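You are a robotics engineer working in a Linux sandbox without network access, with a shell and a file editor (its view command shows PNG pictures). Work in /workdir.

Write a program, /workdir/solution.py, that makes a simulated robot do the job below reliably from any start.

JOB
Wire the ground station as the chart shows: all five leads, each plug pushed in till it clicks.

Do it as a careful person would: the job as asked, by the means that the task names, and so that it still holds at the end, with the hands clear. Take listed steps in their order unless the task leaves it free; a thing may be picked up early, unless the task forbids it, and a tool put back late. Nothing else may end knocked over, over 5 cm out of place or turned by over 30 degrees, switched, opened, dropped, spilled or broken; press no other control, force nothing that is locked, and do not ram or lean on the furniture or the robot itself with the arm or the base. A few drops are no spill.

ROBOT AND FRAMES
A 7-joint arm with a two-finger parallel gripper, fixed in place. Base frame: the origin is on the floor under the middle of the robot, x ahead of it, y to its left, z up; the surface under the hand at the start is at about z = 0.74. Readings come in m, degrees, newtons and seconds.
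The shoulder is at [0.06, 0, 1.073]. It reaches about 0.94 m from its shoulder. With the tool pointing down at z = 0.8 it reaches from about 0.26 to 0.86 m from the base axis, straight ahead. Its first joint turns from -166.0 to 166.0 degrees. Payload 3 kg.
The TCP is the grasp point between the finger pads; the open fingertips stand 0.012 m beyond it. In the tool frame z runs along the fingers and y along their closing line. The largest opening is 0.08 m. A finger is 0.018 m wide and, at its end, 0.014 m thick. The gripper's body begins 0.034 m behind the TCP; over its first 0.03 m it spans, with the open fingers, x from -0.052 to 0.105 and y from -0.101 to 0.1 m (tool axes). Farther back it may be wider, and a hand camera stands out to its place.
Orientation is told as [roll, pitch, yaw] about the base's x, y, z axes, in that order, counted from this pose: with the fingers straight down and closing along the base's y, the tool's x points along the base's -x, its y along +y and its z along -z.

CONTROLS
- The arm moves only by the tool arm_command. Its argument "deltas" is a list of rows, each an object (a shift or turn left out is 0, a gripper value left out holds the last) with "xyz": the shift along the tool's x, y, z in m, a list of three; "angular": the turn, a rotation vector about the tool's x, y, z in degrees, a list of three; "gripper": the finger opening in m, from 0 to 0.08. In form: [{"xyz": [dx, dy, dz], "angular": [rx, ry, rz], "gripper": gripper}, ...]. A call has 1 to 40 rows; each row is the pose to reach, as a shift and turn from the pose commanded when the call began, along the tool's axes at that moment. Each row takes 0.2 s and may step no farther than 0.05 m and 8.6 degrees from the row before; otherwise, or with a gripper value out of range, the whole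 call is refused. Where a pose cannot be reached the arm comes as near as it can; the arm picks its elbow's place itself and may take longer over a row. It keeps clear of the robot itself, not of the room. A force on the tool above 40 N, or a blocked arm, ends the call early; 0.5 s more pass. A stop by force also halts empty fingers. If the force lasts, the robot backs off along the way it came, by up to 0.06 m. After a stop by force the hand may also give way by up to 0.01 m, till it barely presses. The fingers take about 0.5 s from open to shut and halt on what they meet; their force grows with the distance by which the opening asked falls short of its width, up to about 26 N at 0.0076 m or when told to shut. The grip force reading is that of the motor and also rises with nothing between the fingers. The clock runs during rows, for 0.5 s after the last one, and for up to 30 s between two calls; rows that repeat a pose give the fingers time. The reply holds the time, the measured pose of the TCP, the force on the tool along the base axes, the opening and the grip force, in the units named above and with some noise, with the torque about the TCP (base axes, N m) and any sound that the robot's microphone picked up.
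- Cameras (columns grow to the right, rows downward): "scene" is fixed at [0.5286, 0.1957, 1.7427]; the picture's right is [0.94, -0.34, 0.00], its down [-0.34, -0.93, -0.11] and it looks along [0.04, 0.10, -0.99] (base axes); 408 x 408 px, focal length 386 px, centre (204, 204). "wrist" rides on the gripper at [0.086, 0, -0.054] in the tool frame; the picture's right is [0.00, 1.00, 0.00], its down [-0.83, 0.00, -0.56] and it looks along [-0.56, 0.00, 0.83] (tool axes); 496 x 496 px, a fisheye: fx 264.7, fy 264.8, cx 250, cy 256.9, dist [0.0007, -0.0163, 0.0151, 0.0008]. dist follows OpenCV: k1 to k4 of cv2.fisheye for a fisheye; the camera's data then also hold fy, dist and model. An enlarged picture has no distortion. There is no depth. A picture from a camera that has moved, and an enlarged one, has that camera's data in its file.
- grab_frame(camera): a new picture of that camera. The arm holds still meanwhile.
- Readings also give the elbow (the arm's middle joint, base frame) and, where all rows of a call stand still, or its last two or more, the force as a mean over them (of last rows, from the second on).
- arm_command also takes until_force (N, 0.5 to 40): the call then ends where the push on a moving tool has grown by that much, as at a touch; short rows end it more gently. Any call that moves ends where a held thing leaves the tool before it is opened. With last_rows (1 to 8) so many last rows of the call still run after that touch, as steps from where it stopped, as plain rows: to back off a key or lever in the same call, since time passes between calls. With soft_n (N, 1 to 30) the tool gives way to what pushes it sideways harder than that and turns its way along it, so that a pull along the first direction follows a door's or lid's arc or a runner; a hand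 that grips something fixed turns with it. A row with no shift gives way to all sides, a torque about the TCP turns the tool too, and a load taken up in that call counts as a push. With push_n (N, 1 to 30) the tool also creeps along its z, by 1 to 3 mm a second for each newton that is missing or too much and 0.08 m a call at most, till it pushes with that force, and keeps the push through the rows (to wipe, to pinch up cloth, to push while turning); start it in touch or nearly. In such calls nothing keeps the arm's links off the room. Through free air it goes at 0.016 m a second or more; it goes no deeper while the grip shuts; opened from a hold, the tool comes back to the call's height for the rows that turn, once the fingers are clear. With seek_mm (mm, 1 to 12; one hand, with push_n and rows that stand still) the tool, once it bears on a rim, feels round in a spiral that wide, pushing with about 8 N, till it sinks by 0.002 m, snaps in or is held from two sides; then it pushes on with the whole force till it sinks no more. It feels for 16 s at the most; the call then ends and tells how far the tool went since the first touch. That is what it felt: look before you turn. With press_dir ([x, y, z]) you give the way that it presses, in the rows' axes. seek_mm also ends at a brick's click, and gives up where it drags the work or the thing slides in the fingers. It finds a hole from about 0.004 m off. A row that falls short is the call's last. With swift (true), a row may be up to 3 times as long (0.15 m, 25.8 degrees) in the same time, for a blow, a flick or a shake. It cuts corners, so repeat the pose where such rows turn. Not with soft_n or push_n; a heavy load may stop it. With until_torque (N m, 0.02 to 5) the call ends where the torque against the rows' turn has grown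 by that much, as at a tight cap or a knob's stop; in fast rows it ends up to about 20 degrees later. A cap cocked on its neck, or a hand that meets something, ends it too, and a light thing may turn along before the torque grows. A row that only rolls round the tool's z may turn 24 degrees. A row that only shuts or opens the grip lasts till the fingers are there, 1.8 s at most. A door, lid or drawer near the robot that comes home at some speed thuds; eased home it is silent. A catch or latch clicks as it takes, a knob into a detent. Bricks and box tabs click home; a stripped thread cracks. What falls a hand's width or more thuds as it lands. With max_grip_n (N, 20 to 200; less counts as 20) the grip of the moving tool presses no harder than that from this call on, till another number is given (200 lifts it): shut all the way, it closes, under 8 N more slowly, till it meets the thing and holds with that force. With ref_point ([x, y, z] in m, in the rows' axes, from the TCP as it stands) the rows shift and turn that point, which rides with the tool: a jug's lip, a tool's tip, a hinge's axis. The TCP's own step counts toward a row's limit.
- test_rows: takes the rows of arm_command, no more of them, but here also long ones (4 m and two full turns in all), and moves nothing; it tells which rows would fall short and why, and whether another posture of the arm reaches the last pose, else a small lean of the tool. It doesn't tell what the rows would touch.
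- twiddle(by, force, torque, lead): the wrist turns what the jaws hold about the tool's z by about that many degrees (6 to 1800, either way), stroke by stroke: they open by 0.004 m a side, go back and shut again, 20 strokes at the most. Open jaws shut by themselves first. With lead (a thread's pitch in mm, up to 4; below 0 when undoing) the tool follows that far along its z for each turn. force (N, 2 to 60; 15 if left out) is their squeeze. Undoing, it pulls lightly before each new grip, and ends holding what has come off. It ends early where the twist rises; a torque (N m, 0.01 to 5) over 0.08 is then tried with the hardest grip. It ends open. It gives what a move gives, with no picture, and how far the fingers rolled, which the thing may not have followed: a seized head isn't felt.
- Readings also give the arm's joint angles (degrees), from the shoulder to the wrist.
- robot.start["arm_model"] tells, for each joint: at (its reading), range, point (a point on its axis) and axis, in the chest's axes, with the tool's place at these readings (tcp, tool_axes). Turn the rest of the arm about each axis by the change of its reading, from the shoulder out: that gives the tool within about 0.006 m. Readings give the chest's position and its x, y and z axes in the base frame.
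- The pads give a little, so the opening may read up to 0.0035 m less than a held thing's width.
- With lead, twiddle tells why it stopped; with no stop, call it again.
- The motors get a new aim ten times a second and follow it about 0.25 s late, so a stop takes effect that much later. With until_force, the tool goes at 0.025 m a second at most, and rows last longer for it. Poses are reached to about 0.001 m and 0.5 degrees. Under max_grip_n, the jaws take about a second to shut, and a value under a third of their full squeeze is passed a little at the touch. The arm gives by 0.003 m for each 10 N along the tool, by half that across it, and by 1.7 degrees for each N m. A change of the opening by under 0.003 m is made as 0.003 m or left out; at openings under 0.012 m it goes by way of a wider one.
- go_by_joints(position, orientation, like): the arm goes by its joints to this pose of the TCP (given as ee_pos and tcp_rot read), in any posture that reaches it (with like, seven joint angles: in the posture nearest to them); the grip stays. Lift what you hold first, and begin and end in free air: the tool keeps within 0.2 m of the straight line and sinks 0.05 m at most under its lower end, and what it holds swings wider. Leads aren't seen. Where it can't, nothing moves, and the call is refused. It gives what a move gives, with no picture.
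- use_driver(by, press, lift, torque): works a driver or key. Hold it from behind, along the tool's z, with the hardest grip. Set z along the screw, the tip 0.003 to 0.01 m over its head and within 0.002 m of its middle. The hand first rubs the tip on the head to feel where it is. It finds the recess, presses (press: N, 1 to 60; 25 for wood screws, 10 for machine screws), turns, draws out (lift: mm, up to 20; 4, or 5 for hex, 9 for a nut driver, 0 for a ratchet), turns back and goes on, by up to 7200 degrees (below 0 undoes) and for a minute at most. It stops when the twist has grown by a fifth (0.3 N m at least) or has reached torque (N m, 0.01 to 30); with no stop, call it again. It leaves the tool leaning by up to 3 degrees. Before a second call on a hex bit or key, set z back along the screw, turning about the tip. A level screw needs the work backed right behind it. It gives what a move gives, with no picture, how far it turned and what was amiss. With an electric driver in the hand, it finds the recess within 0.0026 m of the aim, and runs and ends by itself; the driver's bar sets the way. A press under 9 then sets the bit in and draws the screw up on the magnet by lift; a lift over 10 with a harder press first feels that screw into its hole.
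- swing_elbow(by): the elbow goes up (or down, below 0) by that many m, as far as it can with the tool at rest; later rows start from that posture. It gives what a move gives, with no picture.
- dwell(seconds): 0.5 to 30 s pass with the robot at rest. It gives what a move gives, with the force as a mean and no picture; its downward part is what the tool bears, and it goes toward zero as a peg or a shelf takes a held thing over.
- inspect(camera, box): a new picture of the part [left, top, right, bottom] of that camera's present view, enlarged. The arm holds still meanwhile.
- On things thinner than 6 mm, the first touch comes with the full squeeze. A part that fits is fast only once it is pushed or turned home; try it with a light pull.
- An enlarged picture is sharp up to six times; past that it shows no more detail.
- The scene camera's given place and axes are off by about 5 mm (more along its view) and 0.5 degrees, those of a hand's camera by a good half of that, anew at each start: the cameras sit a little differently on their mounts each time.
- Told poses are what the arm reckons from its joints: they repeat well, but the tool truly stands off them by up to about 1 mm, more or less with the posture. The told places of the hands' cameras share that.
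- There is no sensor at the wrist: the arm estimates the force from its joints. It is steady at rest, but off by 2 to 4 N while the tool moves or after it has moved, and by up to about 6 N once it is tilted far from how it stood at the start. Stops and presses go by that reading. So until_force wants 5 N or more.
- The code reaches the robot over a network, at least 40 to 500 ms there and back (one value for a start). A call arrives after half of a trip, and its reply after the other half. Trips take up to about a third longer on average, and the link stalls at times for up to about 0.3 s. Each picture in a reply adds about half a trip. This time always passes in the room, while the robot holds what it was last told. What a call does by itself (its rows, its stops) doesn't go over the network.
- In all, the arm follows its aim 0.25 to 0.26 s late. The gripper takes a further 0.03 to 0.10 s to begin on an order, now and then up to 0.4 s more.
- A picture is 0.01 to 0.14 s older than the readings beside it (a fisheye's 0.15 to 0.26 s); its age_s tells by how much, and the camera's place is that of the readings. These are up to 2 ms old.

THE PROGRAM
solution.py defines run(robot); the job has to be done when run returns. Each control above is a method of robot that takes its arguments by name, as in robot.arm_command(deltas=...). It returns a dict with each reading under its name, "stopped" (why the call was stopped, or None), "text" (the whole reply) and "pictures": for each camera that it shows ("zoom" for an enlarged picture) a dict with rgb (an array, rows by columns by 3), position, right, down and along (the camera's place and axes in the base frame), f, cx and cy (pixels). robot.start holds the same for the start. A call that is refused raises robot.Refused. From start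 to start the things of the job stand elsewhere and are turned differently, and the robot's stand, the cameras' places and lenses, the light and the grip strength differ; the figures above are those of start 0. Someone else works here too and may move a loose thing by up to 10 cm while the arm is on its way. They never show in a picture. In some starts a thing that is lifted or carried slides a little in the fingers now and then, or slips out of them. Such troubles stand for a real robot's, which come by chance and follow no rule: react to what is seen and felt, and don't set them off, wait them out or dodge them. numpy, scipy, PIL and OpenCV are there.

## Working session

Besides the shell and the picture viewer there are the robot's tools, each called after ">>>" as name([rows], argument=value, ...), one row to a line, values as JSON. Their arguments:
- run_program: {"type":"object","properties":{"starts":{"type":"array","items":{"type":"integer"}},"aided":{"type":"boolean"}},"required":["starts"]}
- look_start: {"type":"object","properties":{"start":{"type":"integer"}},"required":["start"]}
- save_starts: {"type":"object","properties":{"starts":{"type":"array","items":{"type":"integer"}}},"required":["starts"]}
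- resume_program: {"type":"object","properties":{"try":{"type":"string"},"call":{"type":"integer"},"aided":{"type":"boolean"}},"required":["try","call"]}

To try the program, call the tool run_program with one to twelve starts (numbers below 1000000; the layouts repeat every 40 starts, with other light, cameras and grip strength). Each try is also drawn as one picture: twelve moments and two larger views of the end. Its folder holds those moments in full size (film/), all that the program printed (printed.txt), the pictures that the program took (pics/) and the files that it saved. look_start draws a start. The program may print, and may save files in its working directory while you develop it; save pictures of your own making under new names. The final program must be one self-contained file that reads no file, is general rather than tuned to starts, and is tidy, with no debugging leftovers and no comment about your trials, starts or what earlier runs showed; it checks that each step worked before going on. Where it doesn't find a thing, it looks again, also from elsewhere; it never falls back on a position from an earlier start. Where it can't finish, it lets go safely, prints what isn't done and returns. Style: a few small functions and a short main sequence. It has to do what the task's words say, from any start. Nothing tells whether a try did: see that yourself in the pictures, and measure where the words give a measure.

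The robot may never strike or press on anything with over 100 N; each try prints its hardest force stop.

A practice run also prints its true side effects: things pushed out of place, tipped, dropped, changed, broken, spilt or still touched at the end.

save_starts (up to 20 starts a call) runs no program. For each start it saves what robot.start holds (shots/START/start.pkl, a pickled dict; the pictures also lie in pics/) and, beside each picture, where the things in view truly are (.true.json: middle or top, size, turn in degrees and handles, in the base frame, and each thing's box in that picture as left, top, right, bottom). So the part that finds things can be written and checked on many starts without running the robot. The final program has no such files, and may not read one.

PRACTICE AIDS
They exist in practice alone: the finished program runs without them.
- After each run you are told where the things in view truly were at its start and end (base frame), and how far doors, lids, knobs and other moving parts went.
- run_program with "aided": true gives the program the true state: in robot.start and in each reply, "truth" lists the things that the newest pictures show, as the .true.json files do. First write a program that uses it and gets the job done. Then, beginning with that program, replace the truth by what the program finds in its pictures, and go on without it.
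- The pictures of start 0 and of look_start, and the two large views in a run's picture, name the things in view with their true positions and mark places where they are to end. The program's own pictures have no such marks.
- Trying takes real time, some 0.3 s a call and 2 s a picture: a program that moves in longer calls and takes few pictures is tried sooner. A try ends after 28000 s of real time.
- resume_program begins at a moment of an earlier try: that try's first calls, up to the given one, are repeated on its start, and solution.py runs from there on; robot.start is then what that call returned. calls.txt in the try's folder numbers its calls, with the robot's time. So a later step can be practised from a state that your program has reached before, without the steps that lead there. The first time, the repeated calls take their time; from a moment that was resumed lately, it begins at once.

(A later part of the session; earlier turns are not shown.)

```bash
cd /workdir && cat src/a_head.py src/b_arm.py
```

```text
"""Wires the ground station: five leads, each plug pushed into its socket till it clicks.

Lengths are in metres and angles in degrees. Past the survey, everything is planned in the
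station's frame: the origin lies on the table under the first socket, x runs along the row of
boxes, y into their front and z up. A heading of 0 points straight at that front.
"""
import copy
import itertools
import re
from collections import namedtuple

import cv2
import numpy as np
from scipy import ndimage
from scipy.optimize import least_squares
from scipy.spatial.transform import Rotation

MM = 0.001
X, Y, Z = np.eye(3)
TABLE, SHOULDER = 0.74, np.array([0.06, 0, 1.073])

# Kinds of plug: its body, its metal nose, and the white bezel of the socket that takes it.
Kind = namedtuple('Kind', 'round width height body nose nose_width nose_height bezel')
JACK = Kind(True, 10 * MM, 10 * MM, 27 * MM, 13 * MM, 3.5 * MM, 3.5 * MM, (12.2 * MM, 12.2 * MM))
BARREL = Kind(True, 11 * MM, 11 * MM, 28 * MM, 9 * MM, 5.5 * MM, 5.5 * MM, (13.2 * MM, 13.2 * MM))
USB_C = Kind(False, 13 * MM, 8 * MM, 23 * MM, 6.5 * MM, 8.3 * MM, 2.5 * MM, (15.3 * MM, 10.2 * MM))
USB_A = Kind(False, 17 * MM, 9 * MM, 27 * MM, 8.5 * MM, 12 * MM, 4.5 * MM, (19.2 * MM, 11.2 * MM))
HDMI = Kind(False, 21 * MM, 11 * MM, 29 * MM, 8.5 * MM, 14 * MM, 4.5 * MM, (23.4 * MM, 13.3 * MM))
RELIEF, CABLE = 9 * MM, 4 * MM

# The chart: each socket, its place along the row, and the lead and plug that it gets.
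Socket = namedtuple('Socket', 'name x colour kind')
SOCKETS = [Socket('receiver VIDEO OUT', 0.000, 'yellow', JACK),
           Socket('receiver 9 V IN', 0.046, 'red', BARREL),
           Socket('recorder VIDEO IN', 0.100, 'yellow', JACK),
           Socket('recorder 5 V IN', 0.146, 'white', USB_C),
           Socket('recorder SCREEN OUT', 0.192, 'blue', HDMI),
           Socket('power unit 9 V OUT', 0.245, 'red', BARREL),
           Socket('power unit 5 V OUT', 0.291, 'white', USB_A),
           Socket('power unit 12 V OUT', 0.337, 'black', BARREL),
           Socket('monitor SCREEN IN', 0.398, 'blue', HDMI),
           Socket('monitor 12 V IN', 0.450, 'black', BARREL)]
SOCKET_Z, BOX_TOP, BOX_DEPTH = 0.036, 0.062, 0.064
BOXES = {'red': (-0.025, 0.071), 'grey': (0.076, 0.216), 'green': (0.221, 0.361),
         'black': (0.366, 0.481)}


# ---------------------------------------------------------------- frames and pictures

def pose(place=(0, 0, 0), turn=np.eye(3)):
    matrix = np.eye(4)
    matrix[:3, :3], matrix[:3, 3] = turn, place
    return matrix


def euler(order, *angles):
    return Rotation.from_euler(order, np.squeeze(angles), degrees=True).as_matrix()


def apply(matrix, points):
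    return np.asarray(points) @ matrix[:3, :3].T + matrix[:3, 3]


def yaw_of(frame):
    return np.degrees(np.arctan2(frame[1, 0], frame[0, 0]))


def pitch_of(frame):
    return np.degrees(np.arcsin(frame[2, 1]))


def hand(place, heading=0.0, lean=0.0):
    """The tool's pose with the camera behind the fingers, which lean ahead along the heading."""
    return pose(place, euler('yz', -lean, heading + 90) @ np.diag([-1.0, 1.0, -1.0]))


def ramp(value, low, high):
    return np.clip((value - low) / (high - low), 0, 1)


class View:
    """A picture with its camera, whose told pose is corrected by `mount` and put into `frame`."""

    def __init__(self, picture, frame=np.eye(4), mount=np.eye(4)):
        self.picture = picture
        axes = np.array([picture['right'], picture['down'], picture['along']]).T
        self.camera = np.linalg.inv(frame) @ pose(picture['position'], axes) @ mount
        self.eye = self.camera[:3, 3]

    def project(self, points):
        lens = self.picture
        local = (np.asarray(points) - self.eye) @ self.camera[:3, :3]
        if lens.get('model') == 'fisheye':
            radius = np.maximum(np.hypot(local[..., 0], local[..., 1]), 1e-9)
            angle = np.minimum(np.arctan2(radius, local[..., 2]), 1.5)
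            scale = angle * np.polyval([*lens['dist'][::-1], 1], angle ** 2) / radius
        else:
            scale = 1 / np.maximum(local[..., 2], 1e-6)
        focal = np.array([lens['f'], lens.get('fy', lens['f'])])
        return local[..., :2] * scale[..., None] * focal + (lens['cx'], lens['cy'])

    def sample(self, points):
        """The colours seen at a grid of points, black where they lie outside the picture."""
        pixels = np.clip(self.project(points), -1e4, 1e4).astype(np.float32)
        return cv2.remap(self.picture['rgb'].astype(np.float32), pixels, None, cv2.INTER_LINEAR)


def grid(origin, across, columns, down, rows):
    return origin + columns[None, :, None] * across + rows[:, None, None] * down


def span(half, step):
    count = int(round(half / step))
    return np.arange(-count, count + 1) * step


# ---------------------------------------------------------------- the arm

def heading_of(tool):
    """The tool's heading, counted within the range that the wrist can turn through."""
    return (np.degrees(np.arctan2(-tool[1, 1], -tool[0, 1])) + 150) % 360 - 150


def between(start, end, step):
    """Poses from start to end, no farther apart than `step` and than a row may turn."""
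    swing = heading_of(end) - heading_of(start)
    tilt = Rotation.from_matrix(start[:3, :3].T @ euler('z', -swing) @ end[:3, :3]).as_rotvec()
    shift = end[:3, 3] - start[:3, 3]
    turn = abs(swing) + np.degrees(np.linalg.norm(tilt))
    count = max(1, int(np.ceil(max(np.linalg.norm(shift) / step, turn / 8) - 1e-6)))
    return [pose(start[:3, 3] + part * shift, euler('z', part * swing) @ start[:3, :3]
                 @ Rotation.from_rotvec(part * tilt).as_matrix())
            for part in np.arange(1, count + 1) / count]


def shifted(tool, by):
    return pose(by) @ tool


class Arm:
    """Moves the tool and takes wrist pictures, in the frame of the station."""

    def __init__(self, robot):
        self.robot, self.reading = robot, robot.start
        self.frame, self.mount, self.tip = np.eye(4), np.eye(4), np.eye(4)
        self.command = self.measured
        self.lens = robot.start['pictures']['wrist']
        self.camera = np.linalg.inv(self.command) @ View(self.lens).camera
        self.heard = []

    @property
    def told(self):
        turn = euler('xyz', self.reading['tcp_rot']) @ np.diag([-1.0, 1.0, -1.0])
        return pose(self.reading['ee_pos'], turn)

    @property
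    def measured(self):
        return np.linalg.inv(self.frame) @ self.told @ self.tip

    @property
    def gap(self):
        return self.reading['finger_gap']

    def calibrate(self, frame, mount, tip):
        """Sets the station's frame, and how the camera and the fingers are off their told poses."""
        self.command = np.linalg.inv(frame) @ self.frame @ self.command @ np.linalg.inv(self.tip) @ tip
        self.frame, self.mount, self.tip = frame, mount, tip

    def overreach(self, tool):
        """How far the wrist would lie beyond the arm's reach, and the way out from the shoulder."""
        tool = self.frame @ tool
        outward = (tool[:3, 3] - SHOULDER) * (1, 1, 0)
        outward /= np.linalg.norm(outward)
        aside = outward - (outward @ tool[:3, 2]) * tool[:3, 2]
        wrist = tool[:3, 3] - 0.207 * tool[:3, 2] - 0.088 * aside / np.linalg.norm(aside)
        return np.linalg.norm(wrist - SHOULDER) - 0.708, outward @ self.frame[:3, :3]

    def within_reach(self, tool):
        excess, outward = self.overreach(tool)
        return shifted(tool, -max(excess, 0) * outward)

    def listen(self, reply):
        """Notes the sounds of plugs: a snap as one goes home, a pop as one comes out."""
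        for line in reply['text'].splitlines():
            if line.startswith('heard'):
                self.heard += re.findall('snap|pop', line)
        return reply

    def send(self, path, grip=None, **options):
        """One call along the path; tells whether it ran to its end."""
        steps = [self.tip @ np.linalg.inv(self.command) @ point @ np.linalg.inv(self.tip) for point in path]
        rows = [{'xyz': step[:3, 3].tolist(),
                 'angular': Rotation.from_matrix(step[:3, :3]).as_rotvec(degrees=True).tolist()}
                for step in steps]
        if grip is not None:
            rows = [dict(row, gripper=float(grip)) for row in rows]
        self.reading = self.listen(self.robot.arm_command(deltas=rows, **options))
        ended = self.reading['stopped'] or 'out of reach' in self.reading['text']
        self.command = self.measured if ended else path[-1]
        return not ended

    def move(self, *targets, step=0.03, rest=0, **options):
        """Goes through the targets and stays for `rest` rows; tells whether nothing stopped it."""
        path = [self.command]
        for target in targets:
            path += between(path[-1], target, step)
        path = path[1:] + [path[-1]] * rest
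        return all(self.send(path[first:first + 20], **options) for first in range(0, len(path), 20))

    def trim(self, target, within=0.3 * MM):
        """Takes out what the tool's measured place is still off the target."""
        for _ in range(3):
            error = target[:3, 3] - self.measured[:3, 3]
            if not within < np.linalg.norm(error) < 5 * MM:
                break
            self.move(shifted(self.command, error), rest=1)

    def view(self, picture):
        return View(picture, self.frame, self.mount)

    def look(self, points):
        """An enlarged wrist picture of the given points."""
        camera = self.told @ self.camera
        lens = dict(self.lens, position=camera[:3, 3], right=camera[:3, 0], down=camera[:3, 1],
                    along=camera[:3, 2])
        pixels = self.view(lens).project(np.reshape(points, (-1, 3)))
        size = np.array(lens['rgb'].shape[1::-1]) - 1
        half = np.clip(np.ptp(pixels, axis=0).max() / 2, 42, size.min() // 2)
        middle = np.clip((pixels.min(0) + pixels.max(0)) / 2, half, size - half)
        box = [int(value) for value in (*(middle - half), *(middle + half))]
        return self.view(self.listen(self.robot.inspect(camera='wrist', box=box))['pictures']['zoom'])


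def corners(centre, half):
    return np.asarray(centre) + (np.indices((2, 2, 2)).reshape(3, -1).T * 2 - 1) * half
```

```bash
cd /workdir && cat src/g_act.py
```

```text
# ---------------------------------------------------------------- handling the plugs

CARRY_Z, ROUNDS = 0.066, 60
# Where to feel for a socket's mouth, in millimetres across and up from the first guess.
PROBES = [(0, 0), (0, 1.5), (0, -1.5), (1.3, 0), (-1.3, 0), (0, 3), (0, -3)]


def at_height(tool, height):
    return shifted(tool, (height - tool[2, 3]) * Z)


def let_go(arm, width):
    """Opens the fingers and takes the hand up."""
    arm.move(arm.command, rest=1, grip=min(width + 0.012, 0.08))
    arm.move(at_height(arm.command, max(arm.command[2, 3], 0.09)), step=0.015)


def reach_for(arm, grasp):
    """Brings the open fingers round the plug or its cable; tells whether they got there."""
    above = at_height(grasp.entry, max(grasp.entry[2, 3] + 0.018, 0.056))
    if not arm.move(at_height(grasp.entry, 0.1), above, rest=1, step=0.04, grip=grasp.opening):
        return False
    arm.trim(above, 0.5 * MM)
    lag = arm.command[:3, 3] - above[:3, 3]
    for target in (grasp.entry, at_height(grasp.tool, grasp.entry[2, 3]), grasp.tool):
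        if not any(arm.move(shifted(target, lag), step=0.003, until_force=9) for _ in range(2)):
            break
    return np.linalg.norm((arm.measured - grasp.tool)[:3, 3]) < 5.5 * MM


def shut_on(arm, width):
    """Shuts the fingers; tells whether they hold something that wide."""
    if not arm.move(arm.command, grip=0):
        arm.move(arm.command, grip=0)
    return -2.5 * MM < arm.gap - width < 0.5 * MM


def flatten(arm, plug):
    """Holds a propped plug lightly and presses it flat on the table."""
    low = arm.command
    arm.move(at_height(low, max(plug.pose[2, 3] + FINGERTIP - 4 * MM, low[2, 3])))
    arm.move(arm.command, grip=plug.kind.width - 1.5 * MM)
    arm.move(at_height(low, FINGERTIP - 5 * MM), step=0.002, until_force=16)
    report(flat=arm.measured[2, 3] / MM, gap=(arm.gap - plug.kind.width) / MM, f=arm.reading['wrist_force'][2])
    arm.move(at_height(arm.command, arm.measured[2, 3]))


def take(arm, grasp):
    """Takes hold of a loose plug or its cable; tells whether that worked."""
    if not reach_for(arm, grasp):
        return False
    if propped(grasp.plug) and not grasp.by_cable:
        flatten(arm, grasp.plug)
    return shut_on(arm, CABLE if grasp.by_cable else grasp.plug.kind.width)


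def lying_in_hand(arm, plug):
    """The plug as the shut fingers have lined it up: level, and on the table or on a cable."""
    tool, height = arm.measured, plug.kind.height / 2
    turn = euler('z', heading_of(tool))
    along = (plug.pose - tool)[:3, 3] @ turn[:, 1]
    if propped(plug):
        height += max((tool - low_hand(MM * Z, 0, lean_of(tool)))[2, 3], 0)
    elif plug.pose[2, 3] > height + 3 * MM:
        height = plug.pose[2, 3]
    return plug._replace(pose=at_height(pose(tool[:3, 3] + along * turn[:, 1], turn), height))


def back_out(arm, scene, plug, entry):
    """Draws the held plug back from under any cable that its nose would take along."""
    across, along, height = apply(np.linalg.inv(plug.pose), scene.points).T
    tip = plug.kind.body / 2 + plug.kind.nose
    behind = np.where(scene.colours == plug.colour, 0.01, (entry - plug.pose)[:3, 3] @ plug.pose[:3, 1])
    over = ((abs(across) < plug.kind.width / 2 + 3 * MM) & (along < tip + 4 * MM) & (along > behind)
            & (height > np.where(np.isin(scene.colours, (plug.colour, 'white', 'black')), 15 * MM, 4 * MM)))
    if over.sum() >= 15:
        far = tip + 8 * MM - np.percentile(along[over], 10)
        report(back=far / MM)
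        raised = shifted(arm.command, 3 * MM * Z)
        arm.move(raised, shifted(raised, -far * plug.pose[:3, 1] * (1, 1, 0)), step=0.004, until_force=7)


def look_at_held(arm, plug):
    return LeadView(arm.look(apply(plug.pose, corners((0, 0, -0.004), (0.02, 0.028, 0.012)))))


def held_alone(arm, plug):
    """Whether a picture shows the plug between the fingers, with no other lead across its front."""
    view = look_at_held(arm, plug)
    front = silhouette(view, [plug_parts(plug.kind)[0] * (1, 0.7, 1) + 6 * MM * Y], plug.pose)
    shares = {colour: cv2.mean(layer, front)[0] for colour, layer in zip(COLOURS, view.colours)}
    own = shares.pop(plug.colour)
    shares.pop('black', None)
    report(own=own, other=max(shares.values()))
    return own > 0.3 and max(shares.values()) < 0.1


def has_slipped(arm, plug):
    """Whether the plug has left the fingers, or a picture shows its tail sunk out of them."""
    kind, step = plug.kind, 0.5 * MM
    flanks = grid(np.array([0, -kind.body, -kind.height]) / 2, X, np.array([-0.37, 0.37]) * kind.width,
                  -Z, np.arange(20) * step)
    own = look_at_held(arm, plug).likeness(apply(plug.pose, flanks))[COLOURS.index(plug.colour)]
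    report(sag=np.nansum(own.min(1)) * step / MM)
    return arm.gap < kind.width - 3 * MM or np.nansum(own.min(1)) * step > 4.5 * MM


def press(arm, home):
    """Pushes firmly towards the tool's pose `home` and past it, then eases off."""
    arm.move(shifted(home, 11 * MM * Y), step=1.2 * MM, until_force=23)
    report(pushed=(arm.measured - home)[1, 3] / MM)
    arm.move(shifted(arm.command, (arm.measured - arm.command)[1, 3] * Y))


def push_once(arm, kind, home):
    """Pushes the held plug at its socket; `home` is the tool's pose with the plug in."""
    before = shifted(home, -(kind.nose + 4 * MM) * Y)
    arm.move(before, step=0.01, rest=1)
    arm.trim(before)
    lag = arm.command[:3, 3] - before[:3, 3]
    arm.move(shifted(arm.command, 2 * MM * Y))
    first = len(arm.heard)
    if kind.round:
        arm.move(shifted(home, lag - (kind.nose - 5 * MM) * Y), step=0.8 * MM, until_force=11)
        report(depth=(arm.measured - home)[1, 3] / MM)
    if not kind.round or (arm.measured - home)[1, 3] > 1.3 * MM - kind.nose:
        press(arm, shifted(home, lag))
    return arm.heard[first:][-1:] == ['snap']


def push_in(arm, socket, home):
    """Tries the tool's pose `home`, then places round about it, till the plug clicks or slips."""
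    plug, nose = seated(socket), socket.kind.nose
    for across, up in PROBES:
        arm.move(shifted(home, (0, -nose - 0.026, 0.012)), step=0.012, rest=1)
        if has_slipped(arm, plug._replace(pose=arm.measured @ np.linalg.inv(home) @ plug.pose)):
            break
        if push_once(arm, socket.kind, shifted(home, MM * (across * X + up * Z))):
            return True
        gave_way = (arm.measured - home)[1, 3] > -MM
        arm.move(shifted(arm.command, (home - arm.command)[1, 3] * Y - (nose + 0.008) * Y), step=0.01)
        if gave_way:
            break
    return False


def lay_down(arm, target, width):
    """Sets what is held down at the tool's pose `target`."""
    arm.move(at_height(arm.command, CARRY_Z), at_height(target, CARRY_Z), step=0.005, until_force=9)
    arm.move(at_height(arm.command, target[2, 3] + MM), step=0.004, until_force=9)
    let_go(arm, width)


def draw_clear(arm, scene, plug, start, tries):
    """Draws a plug, which the tool took at `start`, to a place with more room.

    A cable that lies on others is lifted over them, unless the fingers' gap tells of two strands.
    """
    lift = start[2, 3] > 0.0155 and arm.gap < CABLE - 0.95 * MM
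    target = parking(arm, scene, plug, start, tries, not lift)
    low = low_hand(target[:3, 3] * (1, 1, 0) + 0.004 * Z, heading_of(target), lean_of(target))
    if lift:
        report(lift=1)
        lay_down(arm, low, arm.gap)
    else:
        arm.move(at_height(arm.command, start[2, 3] + 0.004), low, step=0.004, until_force=7)
        let_go(arm, arm.gap)


def plug_in(arm, scene, grasp, socket, tries):
    """Takes a loose plug to its socket; tells whether it clicked home."""
    if not take(arm, grasp):
        let_go(arm, grasp.opening - 0.012)
        return False
    start = arm.measured
    if grasp.by_cable:
        draw_clear(arm, scene, grasp.plug, start, tries)
        return False
    plug = lying_in_hand(arm, grasp.plug)
    held = np.linalg.inv(start) @ plug.pose
    back_out(arm, scene, plug, grasp.entry)
    if not held_alone(arm, plug._replace(pose=arm.measured @ held)):
        draw_clear(arm, scene, plug, start, tries)
        return False
    home = seated(socket).pose @ np.linalg.inv(held)
    if (arm.move(at_height(arm.command, CARRY_Z), at_height(shifted(home, -0.08 * Y), CARRY_Z), step=0.018)
            and push_in(arm, socket, home)):
        let_go(arm, socket.kind.width)
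        return True
    if arm.gap > 2 * MM:
        lay_down(arm, parking(arm, scene, plug, start, tries, False), socket.kind.width)
    else:
        let_go(arm, socket.kind.width)
    return False


def push_again(arm, socket, anew):
    """Takes the plug that is in the socket and presses it home; `anew`, it draws it out first."""
    lean = next((lean for lean in (0, 3, 6, 10) if arm.overreach(hand(mouth(socket), 0, lean))[0] < 0), 13)
    home = hand(seated(socket).pose[:3, 3] + (0, -3 * MM, 4 * MM), 0, lean)
    tool = shifted(home, -2 * MM * Y)
    taken = (reach_for(arm, Grasp(0, seated(socket), tool, tool, socket.kind.width + 0.014, False))
             and shut_on(arm, socket.kind.width))
    if taken and not anew:
        press(arm, arm.command)
    elif taken:
        arm.move(shifted(arm.command, -(socket.kind.nose + 6 * MM) * Y), step=0.005)
        if not push_in(arm, socket, home):
            lay_down(arm, low_hand((socket.x, -0.11, 0), 0, lean), socket.kind.width)
            return False
    let_go(arm, socket.kind.width)
    return taken


# ---------------------------------------------------------------- the job

# How far out a latched plug may seem before it is pressed again, and how far it counts as out if unseen.
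EASED, ASKEW = 1.9 * MM, 8 * MM


def look_over(arm, shift, bare, last):
    """What lies where. In the `last` check, a plug counts as out of place only if a second look agrees."""
    scene = make_out(scan(arm, shift), bare)
    if last and max(scene.outs.values()) > EASED:
        again = make_out(scan(arm, shift - 0.01), bare)
        scene.outs.update({socket: min(scene.outs[socket], again.outs[socket]) for socket in SOCKETS})
    return scene


def still_home(scene, clicked, renewed, heard):
    """Of the sockets whose plugs have clicked, those that have kept them.

    Every snap is one more plug at home and every pop one fewer; the pictures tell which it was.
    """
    kept = sorted(clicked, key=lambda socket: scene.outs[socket] - 6 * MM * renewed.count(socket))
    return kept[:max(heard.count('snap') - heard.count('pop'), 0)]


def wire(arm, clicked):
    """Plugs in one end after another, looking the table over each time; `clicked` lists the sockets done."""
    tried, renewed, pressed, bare, blind = [], [], [], None, 0
    for turn in range(ROUNDS + 1):
        scene = look_over(arm, (0, 0.012, -0.012)[turn % 3] + 0.02 * blind, bare, len(clicked) == len(SOCKETS))
        clicked[:], bare = still_home(scene, clicked, renewed, arm.heard), None
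        scene.outs.update({socket: min(scene.outs[socket], ASKEW) for socket in clicked})
        eased = [socket for socket in clicked if scene.outs[socket] > EASED + 4 * MM * pressed.count(socket)]
        hanging = [socket for socket in SOCKETS if scene.outs[socket] < np.inf and socket not in clicked]
        if (len(clicked) == len(SOCKETS) and not eased) or blind == 4 or turn == ROUNDS:
            return
        if len(clicked) == len(SOCKETS):
            pressed += eased
            for socket in eased:
                if not push_again(arm, socket, False) and scene.outs[socket] == ASKEW:
                    clicked.remove(socket)
        elif hanging:
            renewed.append(min(hanging, key=renewed.count))
            if push_again(arm, renewed[-1], True):
                clicked.append(renewed[-1])
            else:
                bare = renewed[-1]
        else:
            plugs = scene.plugs + (lost_ends(scene) if blind % 2 else [])
            grasp, socket = choose(arm, scene._replace(plugs=plugs), tried)
            blind = 0 if grasp else blind + 1
            if grasp and plug_in(arm, scene, grasp, socket, sum(fits(old.plug, socket) for old in tried)):
                clicked.append(socket)
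            elif grasp:
                tried.append(grasp)


def run(robot):
    arm, clicked = Arm(robot), []
    try:
        if find_station(arm):
            wire(arm, clicked)
        else:
            print('The ground station was not found.')
    except robot.Refused as refusal:
        print(f'The robot refused a call: {refusal}')
        let_go(arm, arm.gap)
    for socket in SOCKETS:
        if socket not in clicked:
            print(f'Not done: the {socket.colour} lead is not plugged into {socket.name}.')
    print(f'{len(clicked)} of {len(SOCKETS)} plugs have clicked home.')
```

```bash
cd /workdir && cat src/e_leads.py
```

```text
# ---------------------------------------------------------------- seeing the leads

COLOURS = ['yellow', 'red', 'white', 'blue', 'black']


def shades(rgb):
    """Each pixel's lightness, and its blue and its red against its green, on a log scale."""
    red, green, blue = np.moveaxis(np.log(cv2.GaussianBlur(rgb.astype(np.float32), (0, 0), 0.6) + 8), -1, 0)
    return np.dstack([red, blue - green, red - green])


def against_table(rgb):
    """The shades less those of the bare wood round about."""
    full = shades(rgb)
    small = full[::4, ::4]
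    wood = (abs(small[..., 1] + 0.33) < 0.2) & (abs(small[..., 2] - 0.16) < 0.2) & (small[..., 0] > 4.5)
    table = middle = np.median(small[wood], 0) if wood.any() else np.float32([5.2, -0.3, 0.15])
    for _ in range(3):
        wood = (abs(small - table) < (0.45, 0.09, 0.07)).all(2)[..., None].astype(np.float32)
        weight = cv2.GaussianBlur(wood, (0, 0), 7)[..., None]
        table = (cv2.GaussianBlur(small * wood, (0, 0), 7) + 0.01 * middle) / (weight + 0.01)
    return full - cv2.resize(table, full.shape[1::-1])


def lead_colours(rgb):
    """How much each pixel looks like each of the leads."""
    light, blue, red = np.moveaxis(against_table(rgb), -1, 0)
    cool = blue - red
    reddish, bluish = ramp(red, 0.15, 0.55), ramp(cool, 0.5, 0.7)
    yellowish = ramp(blue, -0.15, -0.52) * ramp(red, 0.35, 0.2) * ramp(light, -0.7, -0.5)
    pale = ramp(cool, 0.1, 0.24) * ramp(light, -0.5, -0.3)
    dark = ramp(2.5 * cool - light, 0.5, 0.85) * ramp(light, -0.3, -0.5) * ramp(cool, -0.2, -0.05)
    return np.array([yellowish, reddish, pale * (1 - bluish), bluish, dark * (1 - bluish)], np.float32)


class LeadView(View):
    """A view that is sorted into the colours of the leads."""

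    def __init__(self, view):
        self.picture, self.camera, self.eye = view.picture, view.camera, view.eye
        self.colours = lead_colours(self.picture['rgb'])

    def likeness(self, points):
        """For each colour, how much of it is seen at a grid of points; NaN outside the picture."""
        pixels = np.clip(self.project(points), -1e4, 1e4).astype(np.float32)
        return np.array([cv2.remap(layer, pixels, None, cv2.INTER_LINEAR, borderValue=np.nan)
                         for layer in self.colours])


def agreed(views, points):
    """The mean likeness over the views that show each point, and the least sign of any lead."""
    seen = np.array([view.likeness(points) for view in views])
    count = np.isfinite(seen[:, 0]).sum(0)
    least = np.nan_to_num(seen.sum(1), nan=9).min(0)
    return np.nansum(seen, 0) / np.maximum(count, 1), np.where(count > 1, least, 0)


def carve(views, flat, floor):
    """Points over a level grid that every view shows as part of a lead, and the colour of each."""
    points, colours = [], []
    for height in np.arange(2, 48, 3) * MM:
        layer = flat + height * Z
        mean, least = agreed(views, layer)
        solid = (least > 0.45) & (mean.max(0) > 0.55) & (layer[..., 1] < -0.004 - 0.55 * height)
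        solid &= ~(floor & (mean.argmax(0) == COLOURS.index('black')))
        points.append(layer[solid])
        colours.append(ndimage.uniform_filter(mean * solid, (1, 3, 3)).argmax(0)[solid])
    return np.vstack(points), np.array(COLOURS)[np.concatenate(colours)]


# A plug's pose has its origin in the middle of its body, and its y axis out through its nose.
Plug = namedtuple('Plug', 'colour kind pose score')


def propped(plug):
    """Whether its cable holds the plug up off the table."""
    return abs(pitch_of(plug.pose)) > 8 or plug.pose[2, 3] > 0.011


def plug_parts(kind):
    """Points whose hulls make up a plug's body and its strain relief."""
    turn = np.linspace(0, 2 * np.pi, 16, endpoint=False)
    circle = np.outer(np.cos(turn), X) + np.outer(np.sin(turn), Z)
    half, edge = np.array([kind.width, kind.body, kind.height]) / 2, 1.4 * MM
    if kind.round:
        body = [circle * (half[0] - less) + side * (half[1] - edge + less) * Y
                for side in (-1, 1) for less in (0, edge)]
    else:
        body = [corners((0, 0, 0), half - 0.6 * edge * (1 - axis)) for axis in (X, Y, Z)]
    relief = [circle * 3.5 * MM - half[1] * Y, circle * 2.7 * MM - (half[1] + RELIEF) * Y]
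    return np.vstack(body), np.vstack(relief)


def silhouette(view, parts, place):
    mask = np.zeros(view.colours.shape[1:], np.uint8)
    for part in parts:
        pixels = np.clip(view.project(apply(place, part)), -1e3, 2e3)
        cv2.fillConvexPoly(mask, cv2.convexHull(np.int32(pixels * 16)), 255, cv2.LINE_8, 4)
    return mask


def taken_in(evidence, mask):
    return cv2.mean(evidence, mask)[0] * cv2.countNonZero(mask)


def showing(views, plug):
    return [view for view in views if np.isfinite(view.likeness(plug.pose[None, None, :3, 3])).all()]


def climb(score, steps):
    """Climbs from zero to a peak of the score, by ever smaller steps."""
    x = np.zeros(steps.shape[1])
    best = score(x)
    for size in (2, 1, 0.5, 0.25):
        for _ in range(8):
            trials = x + size * np.vstack([steps, -steps])
            scores = [score(trial) for trial in trials]
            if max(scores) <= best:
                break
            x, best = trials[np.argmax(scores)], max(scores)
    return x


def refine_plug(views, plug):
    """Fits a loose plug's place, height, heading and pitch to the views that show it."""
    views, parts = showing(views, plug), plug_parts(plug.kind)
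    evidence = []
    for view in views:
        own = view.colours[COLOURS.index(plug.colour)]
        table = np.clip(1 - 0.7 * view.colours.sum(0) - 0.3 * own, 0, 1)
        evidence.append((own - table) / max(cv2.countNonZero(silhouette(view, parts, plug.pose)), 1))

    def place(x):
        return plug.pose @ pose(x[:3] * MM, euler('ZX', x[3], x[4]))

    def score(x):
        trial = place(x)
        return sum(taken_in(signs, silhouette(view, parts, trial)) for view, signs in zip(views, evidence))

    sight = np.mean([view.eye for view in views], 0) - plug.pose[:3, 3]
    sight = sight @ plug.pose[:3, :3] / sight[2]
    steps = [(1, 0, 0, 0, 0), (0, 1, 0, 0, 0), (*sight, 0, 0), (0, 0, 0, 3, 0), (0, 0, 0, 0, 4), (*-sight, 0, 4)]
    return plug._replace(pose=place(climb(score, np.array(steps))))


def best_outline(views, plug, parts, moves):
    """Of the given moves of a plug, the one that lays its parts' outline on its colour's edges."""
    views, edges = showing(views, plug), []
    for view in views:
        own = view.colours[COLOURS.index(plug.colour)]
        blur = MM * view.picture['f'] / np.linalg.norm(plug.pose[:3, 3] - view.eye)
        edges.append(own - cv2.GaussianBlur(own, (0, 0), blur))
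    return max(moves, key=lambda move: sum(taken_in(signs, silhouette(view, parts, plug.pose @ move))
                                           for view, signs in zip(views, edges)))


def seated(socket):
    return Plug(socket.colour, socket.kind, pose(mouth(socket) - socket.kind.body / 2 * Y), 1)


def stands_out(views, points, socket):
    """How far out or askew the plug at a socket seems; infinite if none is there."""
    tail = points - mouth(socket) + (socket.kind.body + 6 * MM) * Y
    if np.sum((abs(tail) < (0.007, 0.009, 0.007)).all(1)) < 25:
        return np.inf
    aside, _, up = tail[(abs(tail) < (0.014, 0.009, 0.012)).all(1)].mean(0)
    plug, parts, front = seated(socket), plug_parts(socket.kind), socket.kind.body / 2 * Y
    drawn = best_outline(views, plug, parts, [pose(-out * Y) for out in np.arange(0, 6, 0.25) * MM])
    swung = best_outline(views, plug, parts, [pose(front, euler('z', turn)) @ pose(-front) for turn in range(-12, 13)])
    return max(-drawn[1, 3], 0.45 * MM * abs(yaw_of(swung)), 0.7 * abs(aside), 0.7 * abs(up - 2 * MM) - 1.5 * MM)


def plug_stencil(kind):
    """Points on and about a lying plug, with weights for showing its colour there."""
    wide, long = kind.width / 2, kind.body / 2
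    along = np.linspace(-0.85, 0.85, 7) * long
    groups = [(1.0, [(x * (wide - 1.5 * MM), y) for x in (-1, 0, 1) for y in along]),
              (0.3, [(0, -long - y * MM) for y in (2, 5, 8, 11, 14)]),
              (-0.5, [(x * (wide + 2.5 * MM), y) for x in (-1, 1) for y in along]),
              (-0.4, [(x * wide, long + y * MM) for x in (-0.8, 0.8) for y in (3, 6)]
               + [(0, long + kind.nose + y * MM) for y in (3, 6, 9)]),
              (-0.2, [(x * max(wide - MM, 5.5 * MM), -long - y * MM) for x in (-1, 1) for y in (4, 8)])]
    return (np.array([point for _, points in groups for point in points]),
            np.array([weight / len(points) for weight, points in groups for _ in points]))


def find_plugs(views, flat, floor, cables, sockets):
    """Plugs for the given sockets that lie at a level grid of millimetres, the likeliest first."""
    mean = agreed(views, flat)[0] * (flat[..., 1] < -0.008)
    mean[COLOURS.index('black'), floor] = 0
    headings, found = np.arange(-180, 180, 5), []
    for colour, kind in dict.fromkeys((socket.colour, socket.kind) for socket in sockets):
        own = mean[COLOURS.index(colour)]
        likeness = np.pad(own + 0.4 * np.clip(mean.sum(0) - own, 0, 1), 40)
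        cells = np.argwhere((cv2.blur(own, (7, 7)) > 0.5) & (cv2.blur(own, (41, 41)) < 0.6))
        points, weights = plug_stencil(kind)
        offsets = np.rint([points @ euler('z', heading)[:2, :2].T / MM for heading in headings]).astype(int) + 40
        scores = np.array([likeness[cells[:, :1] + offset[:, 1], cells[:, 1:] + offset[:, 0]] @ weights
                           for offset in offsets])
        while scores.size and scores.max() > 0.6:
            turn, cell = np.unravel_index(scores.argmax(), scores.shape)
            place = pose(flat[tuple(cells[cell])], euler('z', headings[turn]))
            found.append(facing(cables[colour], Plug(colour, kind, place, scores.max())))
            scores[:, np.linalg.norm(cells - cells[cell], axis=1) < 4] = 0
    plugs = []
    for plug in sorted(found, key=lambda plug: -plug.score):
        wanted = sum(fits(plug, socket) for socket in sockets) > sum(fits(plug, other) for other in plugs)
        if wanted and not any(overlap(other, plug) for other in plugs):
            plug = refine_plug(views, plug)
            if not any(overlap(other, plug) for other in plugs):
                plugs.append(plug)
    return plugs


def fits(plug, other):
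    return (plug.colour, plug.kind) == (other.colour, other.kind)


def overlap(plug, other):
    """Whether the two are sightings of one plug."""
    across, along, _ = apply(np.linalg.inv(plug.pose), other.pose[:3, 3])
    return (plug.colour == other.colour and abs(across) < plug.kind.width / 2 + 3 * MM
            and abs(along) < plug.kind.body / 2 + 8 * MM)


def follow_cable(points, plug):
    """Poses along the plug's cable, a centimetre apart, as far as it can be followed."""
    place = apply(plug.pose, -(plug.kind.body / 2 + RELIEF - 3 * MM) * Y)
    heading, poses = yaw_of(plug.pose), []
    for _ in range(14):
        near = points[np.linalg.norm((points - place)[:, :2], axis=1) < 0.02]
        support = {}
        for turn in range(-24, 25, 4):
            across, along, _ = ((near - place) @ euler('z', heading + turn)).T
            ahead = (abs(across) < 2.5 * MM) & (along < -4 * MM) & (along > -0.017)
            weight = len(np.unique((near[ahead, :2] / MM).round(), axis=0)) * (1 - abs(turn) / 100)
            support[weight] = heading + turn, near[ahead, 2]
        if max(support) < 3:
            break
        heading, heights = support[max(support)]
        place = place - 0.01 * euler('z', heading) @ Y
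        place[2] = CABLE / 2 if heights.min() < 3 * MM else np.median(heights)
        poses.append(pose(place, euler('z', heading)))
    return poses


def facing(points, plug):
    """The plug with its tail where its cable leaves; it scores less if a cable leaves at both ends."""
    turned = plug._replace(pose=plug.pose @ pose(-4 * MM * Y, euler('z', 180)))
    behind, ahead = (len(follow_cable(points, each)) for each in (plug, turned))
    plug = turned if ahead > behind + 2 else plug
    return plug._replace(score=plug.score - 0.08 * np.clip(min(behind, ahead) - 1, 0, 3))


# The leads as points with colours, the loose plugs, and how far out each socket's plug stands.
Scene = namedtuple('Scene', 'points colours plugs outs')


def scan(arm, shift):
    """Looks over the table in a zigzag, which `shift` moves back and aside."""
    stops = [(-0.01 + 0.105 * count, *((-0.12, -5) if count % 2 else (-0.06, -15))) for count in range(6)]
    views = []
    for x, y, lean in stops if arm.command[0, 3] < 0.25 else stops[::-1]:
        arm.move(arm.within_reach(hand((x + shift / 2, y - shift, 0.18), 0, lean)), rest=1, step=0.045, grip=0.06)
        middle, half = np.clip(1.15 * x - 0.02, 0.06, 0.52), 0.15 + abs(shift)
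        views.append(LeadView(arm.look([(middle - half, -0.12, 0), (middle + half, -0.12, 0),
                                        (middle, -0.1 - half, 0), (middle, 0, 0.03)])))
    return views


def make_out(views, bare):
    """What the views show of the leads; `bare` is a socket that was felt to be empty, or None."""
    field = grid(np.array([0.3, -0.15, 0]), X, span(0.38, MM), Y, span(0.15, MM))
    no_wood = (agreed(views, field)[0].sum(0) > 0.5) & (field[..., 1] < -0.012)
    floor = ndimage.maximum_filter(ndimage.minimum_filter(no_wood, 33), 75)
    points, colours = carve(views, field[::2, ::2], floor[::2, ::2])
    cables = {colour: points[colours == colour] for colour in COLOURS}
    outs = {socket: np.inf if socket == bare else stands_out(views, cables[socket.colour], socket)
            for socket in SOCKETS}
    empty = [socket for socket in SOCKETS if outs[socket] == np.inf]
    return Scene(points, colours, find_plugs(views, field + 5 * MM * Z, floor, cables, empty), outs)


def lost_ends(scene):
    """Stand-ins for the plugs that are not seen, where their cables lie farthest out of the way."""
    ends = []
    for socket in SOCKETS:
        low = scene.points[(scene.colours == socket.colour) & (scene.points[:, 2] < 0.012)]
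        if (scene.outs[socket] == np.inf and len(low) > 50
                and not any(fits(plug, socket) for plug in scene.plugs + ends)):
            end = low[np.linalg.norm(low - np.clip(low, (0.05, -0.22, 0), (0.5, -0.1, 1)), axis=1).argmax()]
            plugs = [Plug(socket.colour, socket.kind, pose(end, euler('z', heading)) @ pose(-0.01 * Y), 0)
                     for heading in range(0, 360, 20)]
            ends.append(max(plugs, key=lambda plug: len(follow_cable(low, plug))))
    return ends
```

```bash
cd /workdir && cat src/f_plan.py; cat src/c_station.py
```

```text
# ---------------------------------------------------------------- choosing a grasp

# The fingers come down at `entry` and go on to `tool`; they take the plug itself or its cable.
Grasp = namedtuple('Grasp', 'cost plug tool entry opening by_cable')
FINGER_HALF, FINGER_THICK, FINGERTIP = 9 * MM, 14 * MM, 12 * MM
RIM = np.array([corner for along in np.linspace(-1, 1, 25)
                for corner in ((along, 1, 0), (along, -1, 0), (1, along, 0), (-1, along, 0))])
PALM = MM * np.vstack([RIM * (21, 102, 0) + (0, 0, -34), RIM * (12, 17, 0) + (-41, 0, -46),
                       RIM * (17, 14, 0) + (92, 0, -51)])
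# Ways in: how far from the grasp the fingers come down, and whether they slide from there over the lead.
SLIDES = ([(side * far * Y, False) for side in (-1, 1) for far in (0.014, 0.026)]
          + [(far * euler('z', angle) @ Y, True) for angle in range(0, 360, 45) for far in (0.016, 0.03)])


def walls(scene):
    """What the hand must keep off: the left, right, front and top of each fixed thing."""
    plugs = [(socket.x - socket.kind.width / 2 - 2 * MM, socket.x + socket.kind.width / 2 + 2 * MM,
              -socket.kind.body - RELIEF - 3 * MM, SOCKET_Z + socket.kind.height / 2 + MM)
             for socket in SOCKETS if scene.outs[socket] < np.inf]
    return np.array([(-0.028, 0.484, -3 * MM, BOX_TOP + 1.5 * MM), (-0.1, 1, 0.049, 1), (0.73, 1, -0.08, 1)]
                    + plugs)


def has_room(arm, fixed, tool, opening):
    """Whether the arm reaches that pose with its hand clear of the fixed things."""
    fingers = [RIM * (FINGER_HALF, opening / 2 + FINGER_THICK + flare, 0) + (FINGERTIP - 3.5 * flare) * Z
               for flare in (0, 5 * MM, 11 * MM)]
    x, y, z = apply(tool, np.vstack([PALM, *fingers])).T[..., None]
    left, right, front, top = fixed.T
    return (-125 < heading_of(tool) < 195 and arm.overreach(tool)[0] < 0
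            and not np.any((x > left) & (x < right) & (y > front) & (z < top)))


def low_hand(place, heading, lean):
    """The hand with the lowest corner of its fingertips just over the place."""
    tilt = np.radians(lean)
    return hand(place + (FINGERTIP * np.cos(tilt) + FINGER_HALF * np.sin(tilt) + 0.8 * MM) * Z, heading, lean)


def lean_of(tool):
    return np.degrees(np.arcsin(-tool[2, 0]))


def crowding(points, place, heading, opening, margin=1.5 * MM):
    """For each point, how surely it lies under or between fingers that come down at the place."""
    across, along, _ = ((points - place) @ euler('z', heading)).T
    inside = np.minimum(FINGER_HALF - abs(along), opening / 2 + FINGER_THICK - abs(across))
    return ramp(inside, -margin, margin)


def way_in(points, place, top, heading, opening):
    """The cost and the start of the best way in: straight down, or pushing aside what hangs over."""
    there = crowding(points, place, heading, opening) * (points[:, 2] > place[2] + MM)
    ways = [(0.4 * there.sum(), np.zeros(3))]
    for offset, over in SLIDES if ways[0][0] > 1.5 else []:
        offset = euler('z', heading) @ offset + max((top + 2.5 * MM if over else 5 * MM) - place[2], 0) * Z
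        low = points[:, 2] < place[2] + offset[2] + MM
        blocked = there[low].sum() + crowding(points[~low], place + offset, heading, opening).sum()
        ways.append((1 + 50 * np.linalg.norm(offset) + 0.4 * blocked, offset))
    return sorted(ways, key=lambda way: way[0])


def strangers(scene, plug, strip, half_width, within=0.07):
    """The points round about a strip of the plug's lead, less those of the strip itself."""
    across, along, _ = apply(np.linalg.inv(strip), scene.points).T
    own = (abs(across) < half_width + 3 * MM) & (scene.colours == plug.colour)
    nose = apply(np.linalg.inv(plug.pose), scene.points) - (0, plug.kind.body / 2 + 3 * MM, 0)
    metal = (abs(nose) < (plug.kind.nose_width / 2 + 3 * MM, plug.kind.nose, 8 * MM)).all(1)
    return scene.points[(np.hypot(across, along) < within) & ~own & ~metal]


def grasps(arm, scene, plug, socket):
    """Ways to take the plug, and ways to pinch its cable so as to draw it clear."""
    fixed, width = walls(scene), plug.kind.width
    spots = []
    points = strangers(scene, plug, plug.pose, width / 2)
    for along, rise, skew in itertools.product((-3, 0, -7), (0, 4.3), (0, -10, 10, -20, 20, -32, 32)):
        place = apply(plug.pose, along * MM * Y) * (1, 1, 0) + rise * MM * Z
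        cost = abs(along + 2) / 4 + (skew / 16) ** 2 + 0.7 * rise + 20 * max(0.9 - plug.score, 0)
        spots.append((cost, points, place, max(plug.pose[2, 3], 5 * MM) + plug.kind.height / 2, yaw_of(plug.pose),
                      skew, width, False))
    for count, spot in enumerate(follow_cable(scene.points[scene.colours == plug.colour], plug)[1:11]):
        points, place = strangers(scene, plug, spot, CABLE / 2), spot[:3, 3] * (1, 1, 0)
        place[2] = max(spot[2, 3] - 7 * MM, -0.3 * MM)
        spots += [(6 + 0.4 * count + abs(skew) / 20, points, place, spot[2, 3] + CABLE, yaw_of(spot),
                   skew, CABLE + 3 * MM, True) for skew in (0, -20, 20, -40, 40)]
    for cost, points, place, top, heading, skew, width, by_cable in spots:
        slant = np.radians(abs(skew))
        opening = width / np.cos(slant) + 2 * FINGER_HALF * np.tan(slant) + 6 * MM
        for lean in (0, 3, 6, 10, 13):
            tool = low_hand(place, heading + skew, lean)
            at_socket = hand(mouth(socket) + (0, -0.008, 0.007), 0, lean)
            if has_room(arm, fixed, tool, opening) and (by_cable or arm.overreach(at_socket)[0] < 0):
                ways = way_in(points, place, top, heading + skew, opening)
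                extra, offset = next(way for way in ways if has_room(arm, fixed, shifted(tool, way[1]), opening))
                yield Grasp(cost + extra + (lean / 8) ** 2, plug, tool, shifted(tool, offset), opening, by_cable)
                break


def pairings(scene):
    """Each loose plug with its socket, such that a lead with like ends does not cross itself."""
    for socket in SOCKETS:
        sockets = [other for other in SOCKETS if fits(socket, other) and scene.outs[other] == np.inf]
        plugs = [plug for plug in scene.plugs if fits(plug, socket)]
        if plugs and socket in sockets:
            rightward = sum(plug.pose[:3, 0] for plug in plugs) + 0.5 * X
            plugs.sort(key=lambda plug: apply(plug.pose, -0.07 * Y) @ rightward)
            yield plugs[min(sockets.index(socket), len(plugs) - 1)], socket


def drawback(scene, plug, socket):
    """How much harder this plug, if it goes in next, makes the rest of the job."""
    other = next(other for other in SOCKETS if other.colour == socket.colour and other != socket)
    part = np.linspace(0, 1, 60)
    arch = np.c_[socket.x + (other.x - socket.x) * part ** 2 * (3 - 2 * part), -0.03 - 0.57 * part * (1 - part)]
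    covered = sum(ramp(np.linalg.norm(arch - loose.pose[:2, 3], axis=1).min(), 0.035, 0.015)
                  for loose in scene.plugs if loose.colour != plug.colour)
    if scene.outs[other] < np.inf:
        return 2 * covered - 8
    return 2 * covered + 15 * (other == SOCKETS[0]) + 5 * (other == SOCKETS[-1])


def choose(arm, scene, tried):
    """The best grasp and its socket; grasps like those already tried count as worse."""
    options = []
    for plug, socket in pairings(scene):
        cost = drawback(scene, plug, socket)
        for grasp in grasps(arm, scene, plug, socket):
            near = 0.03 if grasp.by_cable else 0.012
            again = sum(2.5 * ramp(np.linalg.norm((old.tool - grasp.tool)[:3, 3]), near, 0.003)
                        + 2 * (old.by_cable == grasp.by_cable and overlap(old.plug, plug))
                        for old in tried if old.plug.colour == plug.colour)
            options.append((cost + grasp.cost + again, grasp, socket))
    return min(options, key=lambda option: option[0], default=(0, None, None))[1:]


def pushed_along(points, start, move):
    """For each point, how far shut fingers would push it on a straight move."""
    far = np.linalg.norm(move[:2])
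    ahead, aside = ((points - start)[:, :2] @ [[move[0], -move[1]], [move[1], move[0]]] / far).T
    return (far + 0.012 - ahead) * ((ahead > 0) & (abs(aside) < 0.018))


def parking(arm, scene, plug, tool, tries, dragged):
    """A pose for the tool that brings the plug to a place where it is easy to take.

    The more tries it has taken, the farther the plug is brought. The farther back the cable is
    held, the more the plug follows only a pull along it.
    """
    fixed, least = walls(scene), 0.015 + 0.011 * (tries % 6)
    grip = np.linalg.inv(pose(plug.pose[:3, 3], euler('z', yaw_of(plug.pose)))) @ tool
    points = strangers(scene, plug, plug.pose, 0.012, 0.2)
    back = (tool - plug.pose)[:3, 3] * (1, 1, 0)
    trailing = ramp(np.linalg.norm(back), 0.025, 0.08)
    heading = yaw_of(plug.pose)
    heading -= np.clip(heading - np.clip(heading, -15, 15), -45, 45) * (1 - trailing)
    opening, options = plug.kind.width + 0.012, []
    for x, y in itertools.product(np.arange(0.01, 0.58, 0.01), np.arange(-0.2, -0.055, 0.01)):
        move = np.array([x, y, 0]) - plug.pose[:3, 3] * (1, 1, 0)
        far = np.linalg.norm(move)
        if least < far < (least + 0.065 if dragged else 0.16):
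            target = pose((x, y, plug.kind.height / 2), euler('z', heading)) @ grip
            if all(has_room(arm, fixed, each, opening) for each in (target, low_hand((x, y, 0), heading, 3))):
                cost = 30 * far + 0.1 * min(crowding(points, (x, y, 0), heading, opening, 0.012).sum(), 80)
                if dragged:
                    pushed = pushed_along(points, tool[:3, 3], (target - tool)[:3, 3])
                    cost += 0.3 * ramp(pushed, 0.012, 0.045).sum()
                    cost += 200 * trailing * (far - move @ back / np.linalg.norm(back))
                options.append((cost, target))
    return min(options, key=lambda option: option[0], default=(0, shifted(tool, -0.03 * Y)))[1]

# ---------------------------------------------------------------- finding the station

def box_colours(rgb):
    """How much each pixel looks like the top of each of the four boxes."""
    red, green, blue = np.moveaxis(rgb, -1, 0)
    total = red + green + blue + 30
    seen = total > 45
    plain = ramp(blue / (np.maximum(red, green) + 5), 0.75, 0.9) * seen
    return {'red': ramp((red - np.maximum(green, blue)) / total, 0.15, 0.3),
            'green': ramp((green - np.maximum(red, blue)) / total, 0.02, 0.07),
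            'grey': plain * ramp(total, 620, 520),
            'black': plain * ramp(total, 450, 330)}


def box_stencil(colour, yaw, step):
    """Weights that reward a box's colour on its top and punish it just behind and beside it."""
    offsets = span(0.3, step)
    local = grid(0, X, offsets, Y, offsets) @ euler('z', yaw) + (0.228, 0, 0)
    left, right = BOXES[colour]
    beyond = np.maximum(np.maximum(left - local[..., 0], local[..., 0] - right),
                        local[..., 1] - BOX_DEPTH)
    top = (beyond < 0) & (local[..., 1] > 0)
    rim = (beyond > 0) & (beyond < 0.03) & (local[..., 1] > 0)
    if colour in ('red', 'green'):
        return (top / top.sum() - 0.7 * rim / rim.sum()).astype(np.float32)
    return (0.4 * top / top.sum()).astype(np.float32)


def find_boxes(views, centre, half, step, yaws):
    """The score and frame of the best match of the row of boxes, facing the robot."""
    points = grid(np.array([*centre[:2], TABLE + BOX_TOP]), X, span(half, step), Y, span(half, step))
    looks = [box_colours(view.sample(points)) for view in views]
    maps = {colour: np.mean([look[colour] for look in looks], 0, np.float32) for colour in BOXES}
    best = (0, None)
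    for yaw in yaws:
        turn = euler('z', yaw)
        score = sum(cv2.filter2D(maps[colour], -1, box_stencil(colour, yaw, step),
                                 borderType=cv2.BORDER_CONSTANT) for colour in BOXES)
        score[points @ turn[:, 1] < 0.3] = 0
        if score.max() > best[0]:
            middle = points[np.unravel_index(score.argmax(), score.shape)]
            best = (score.max(), pose(middle - turn @ (0.228, 0, BOX_TOP), turn))
    return best
```

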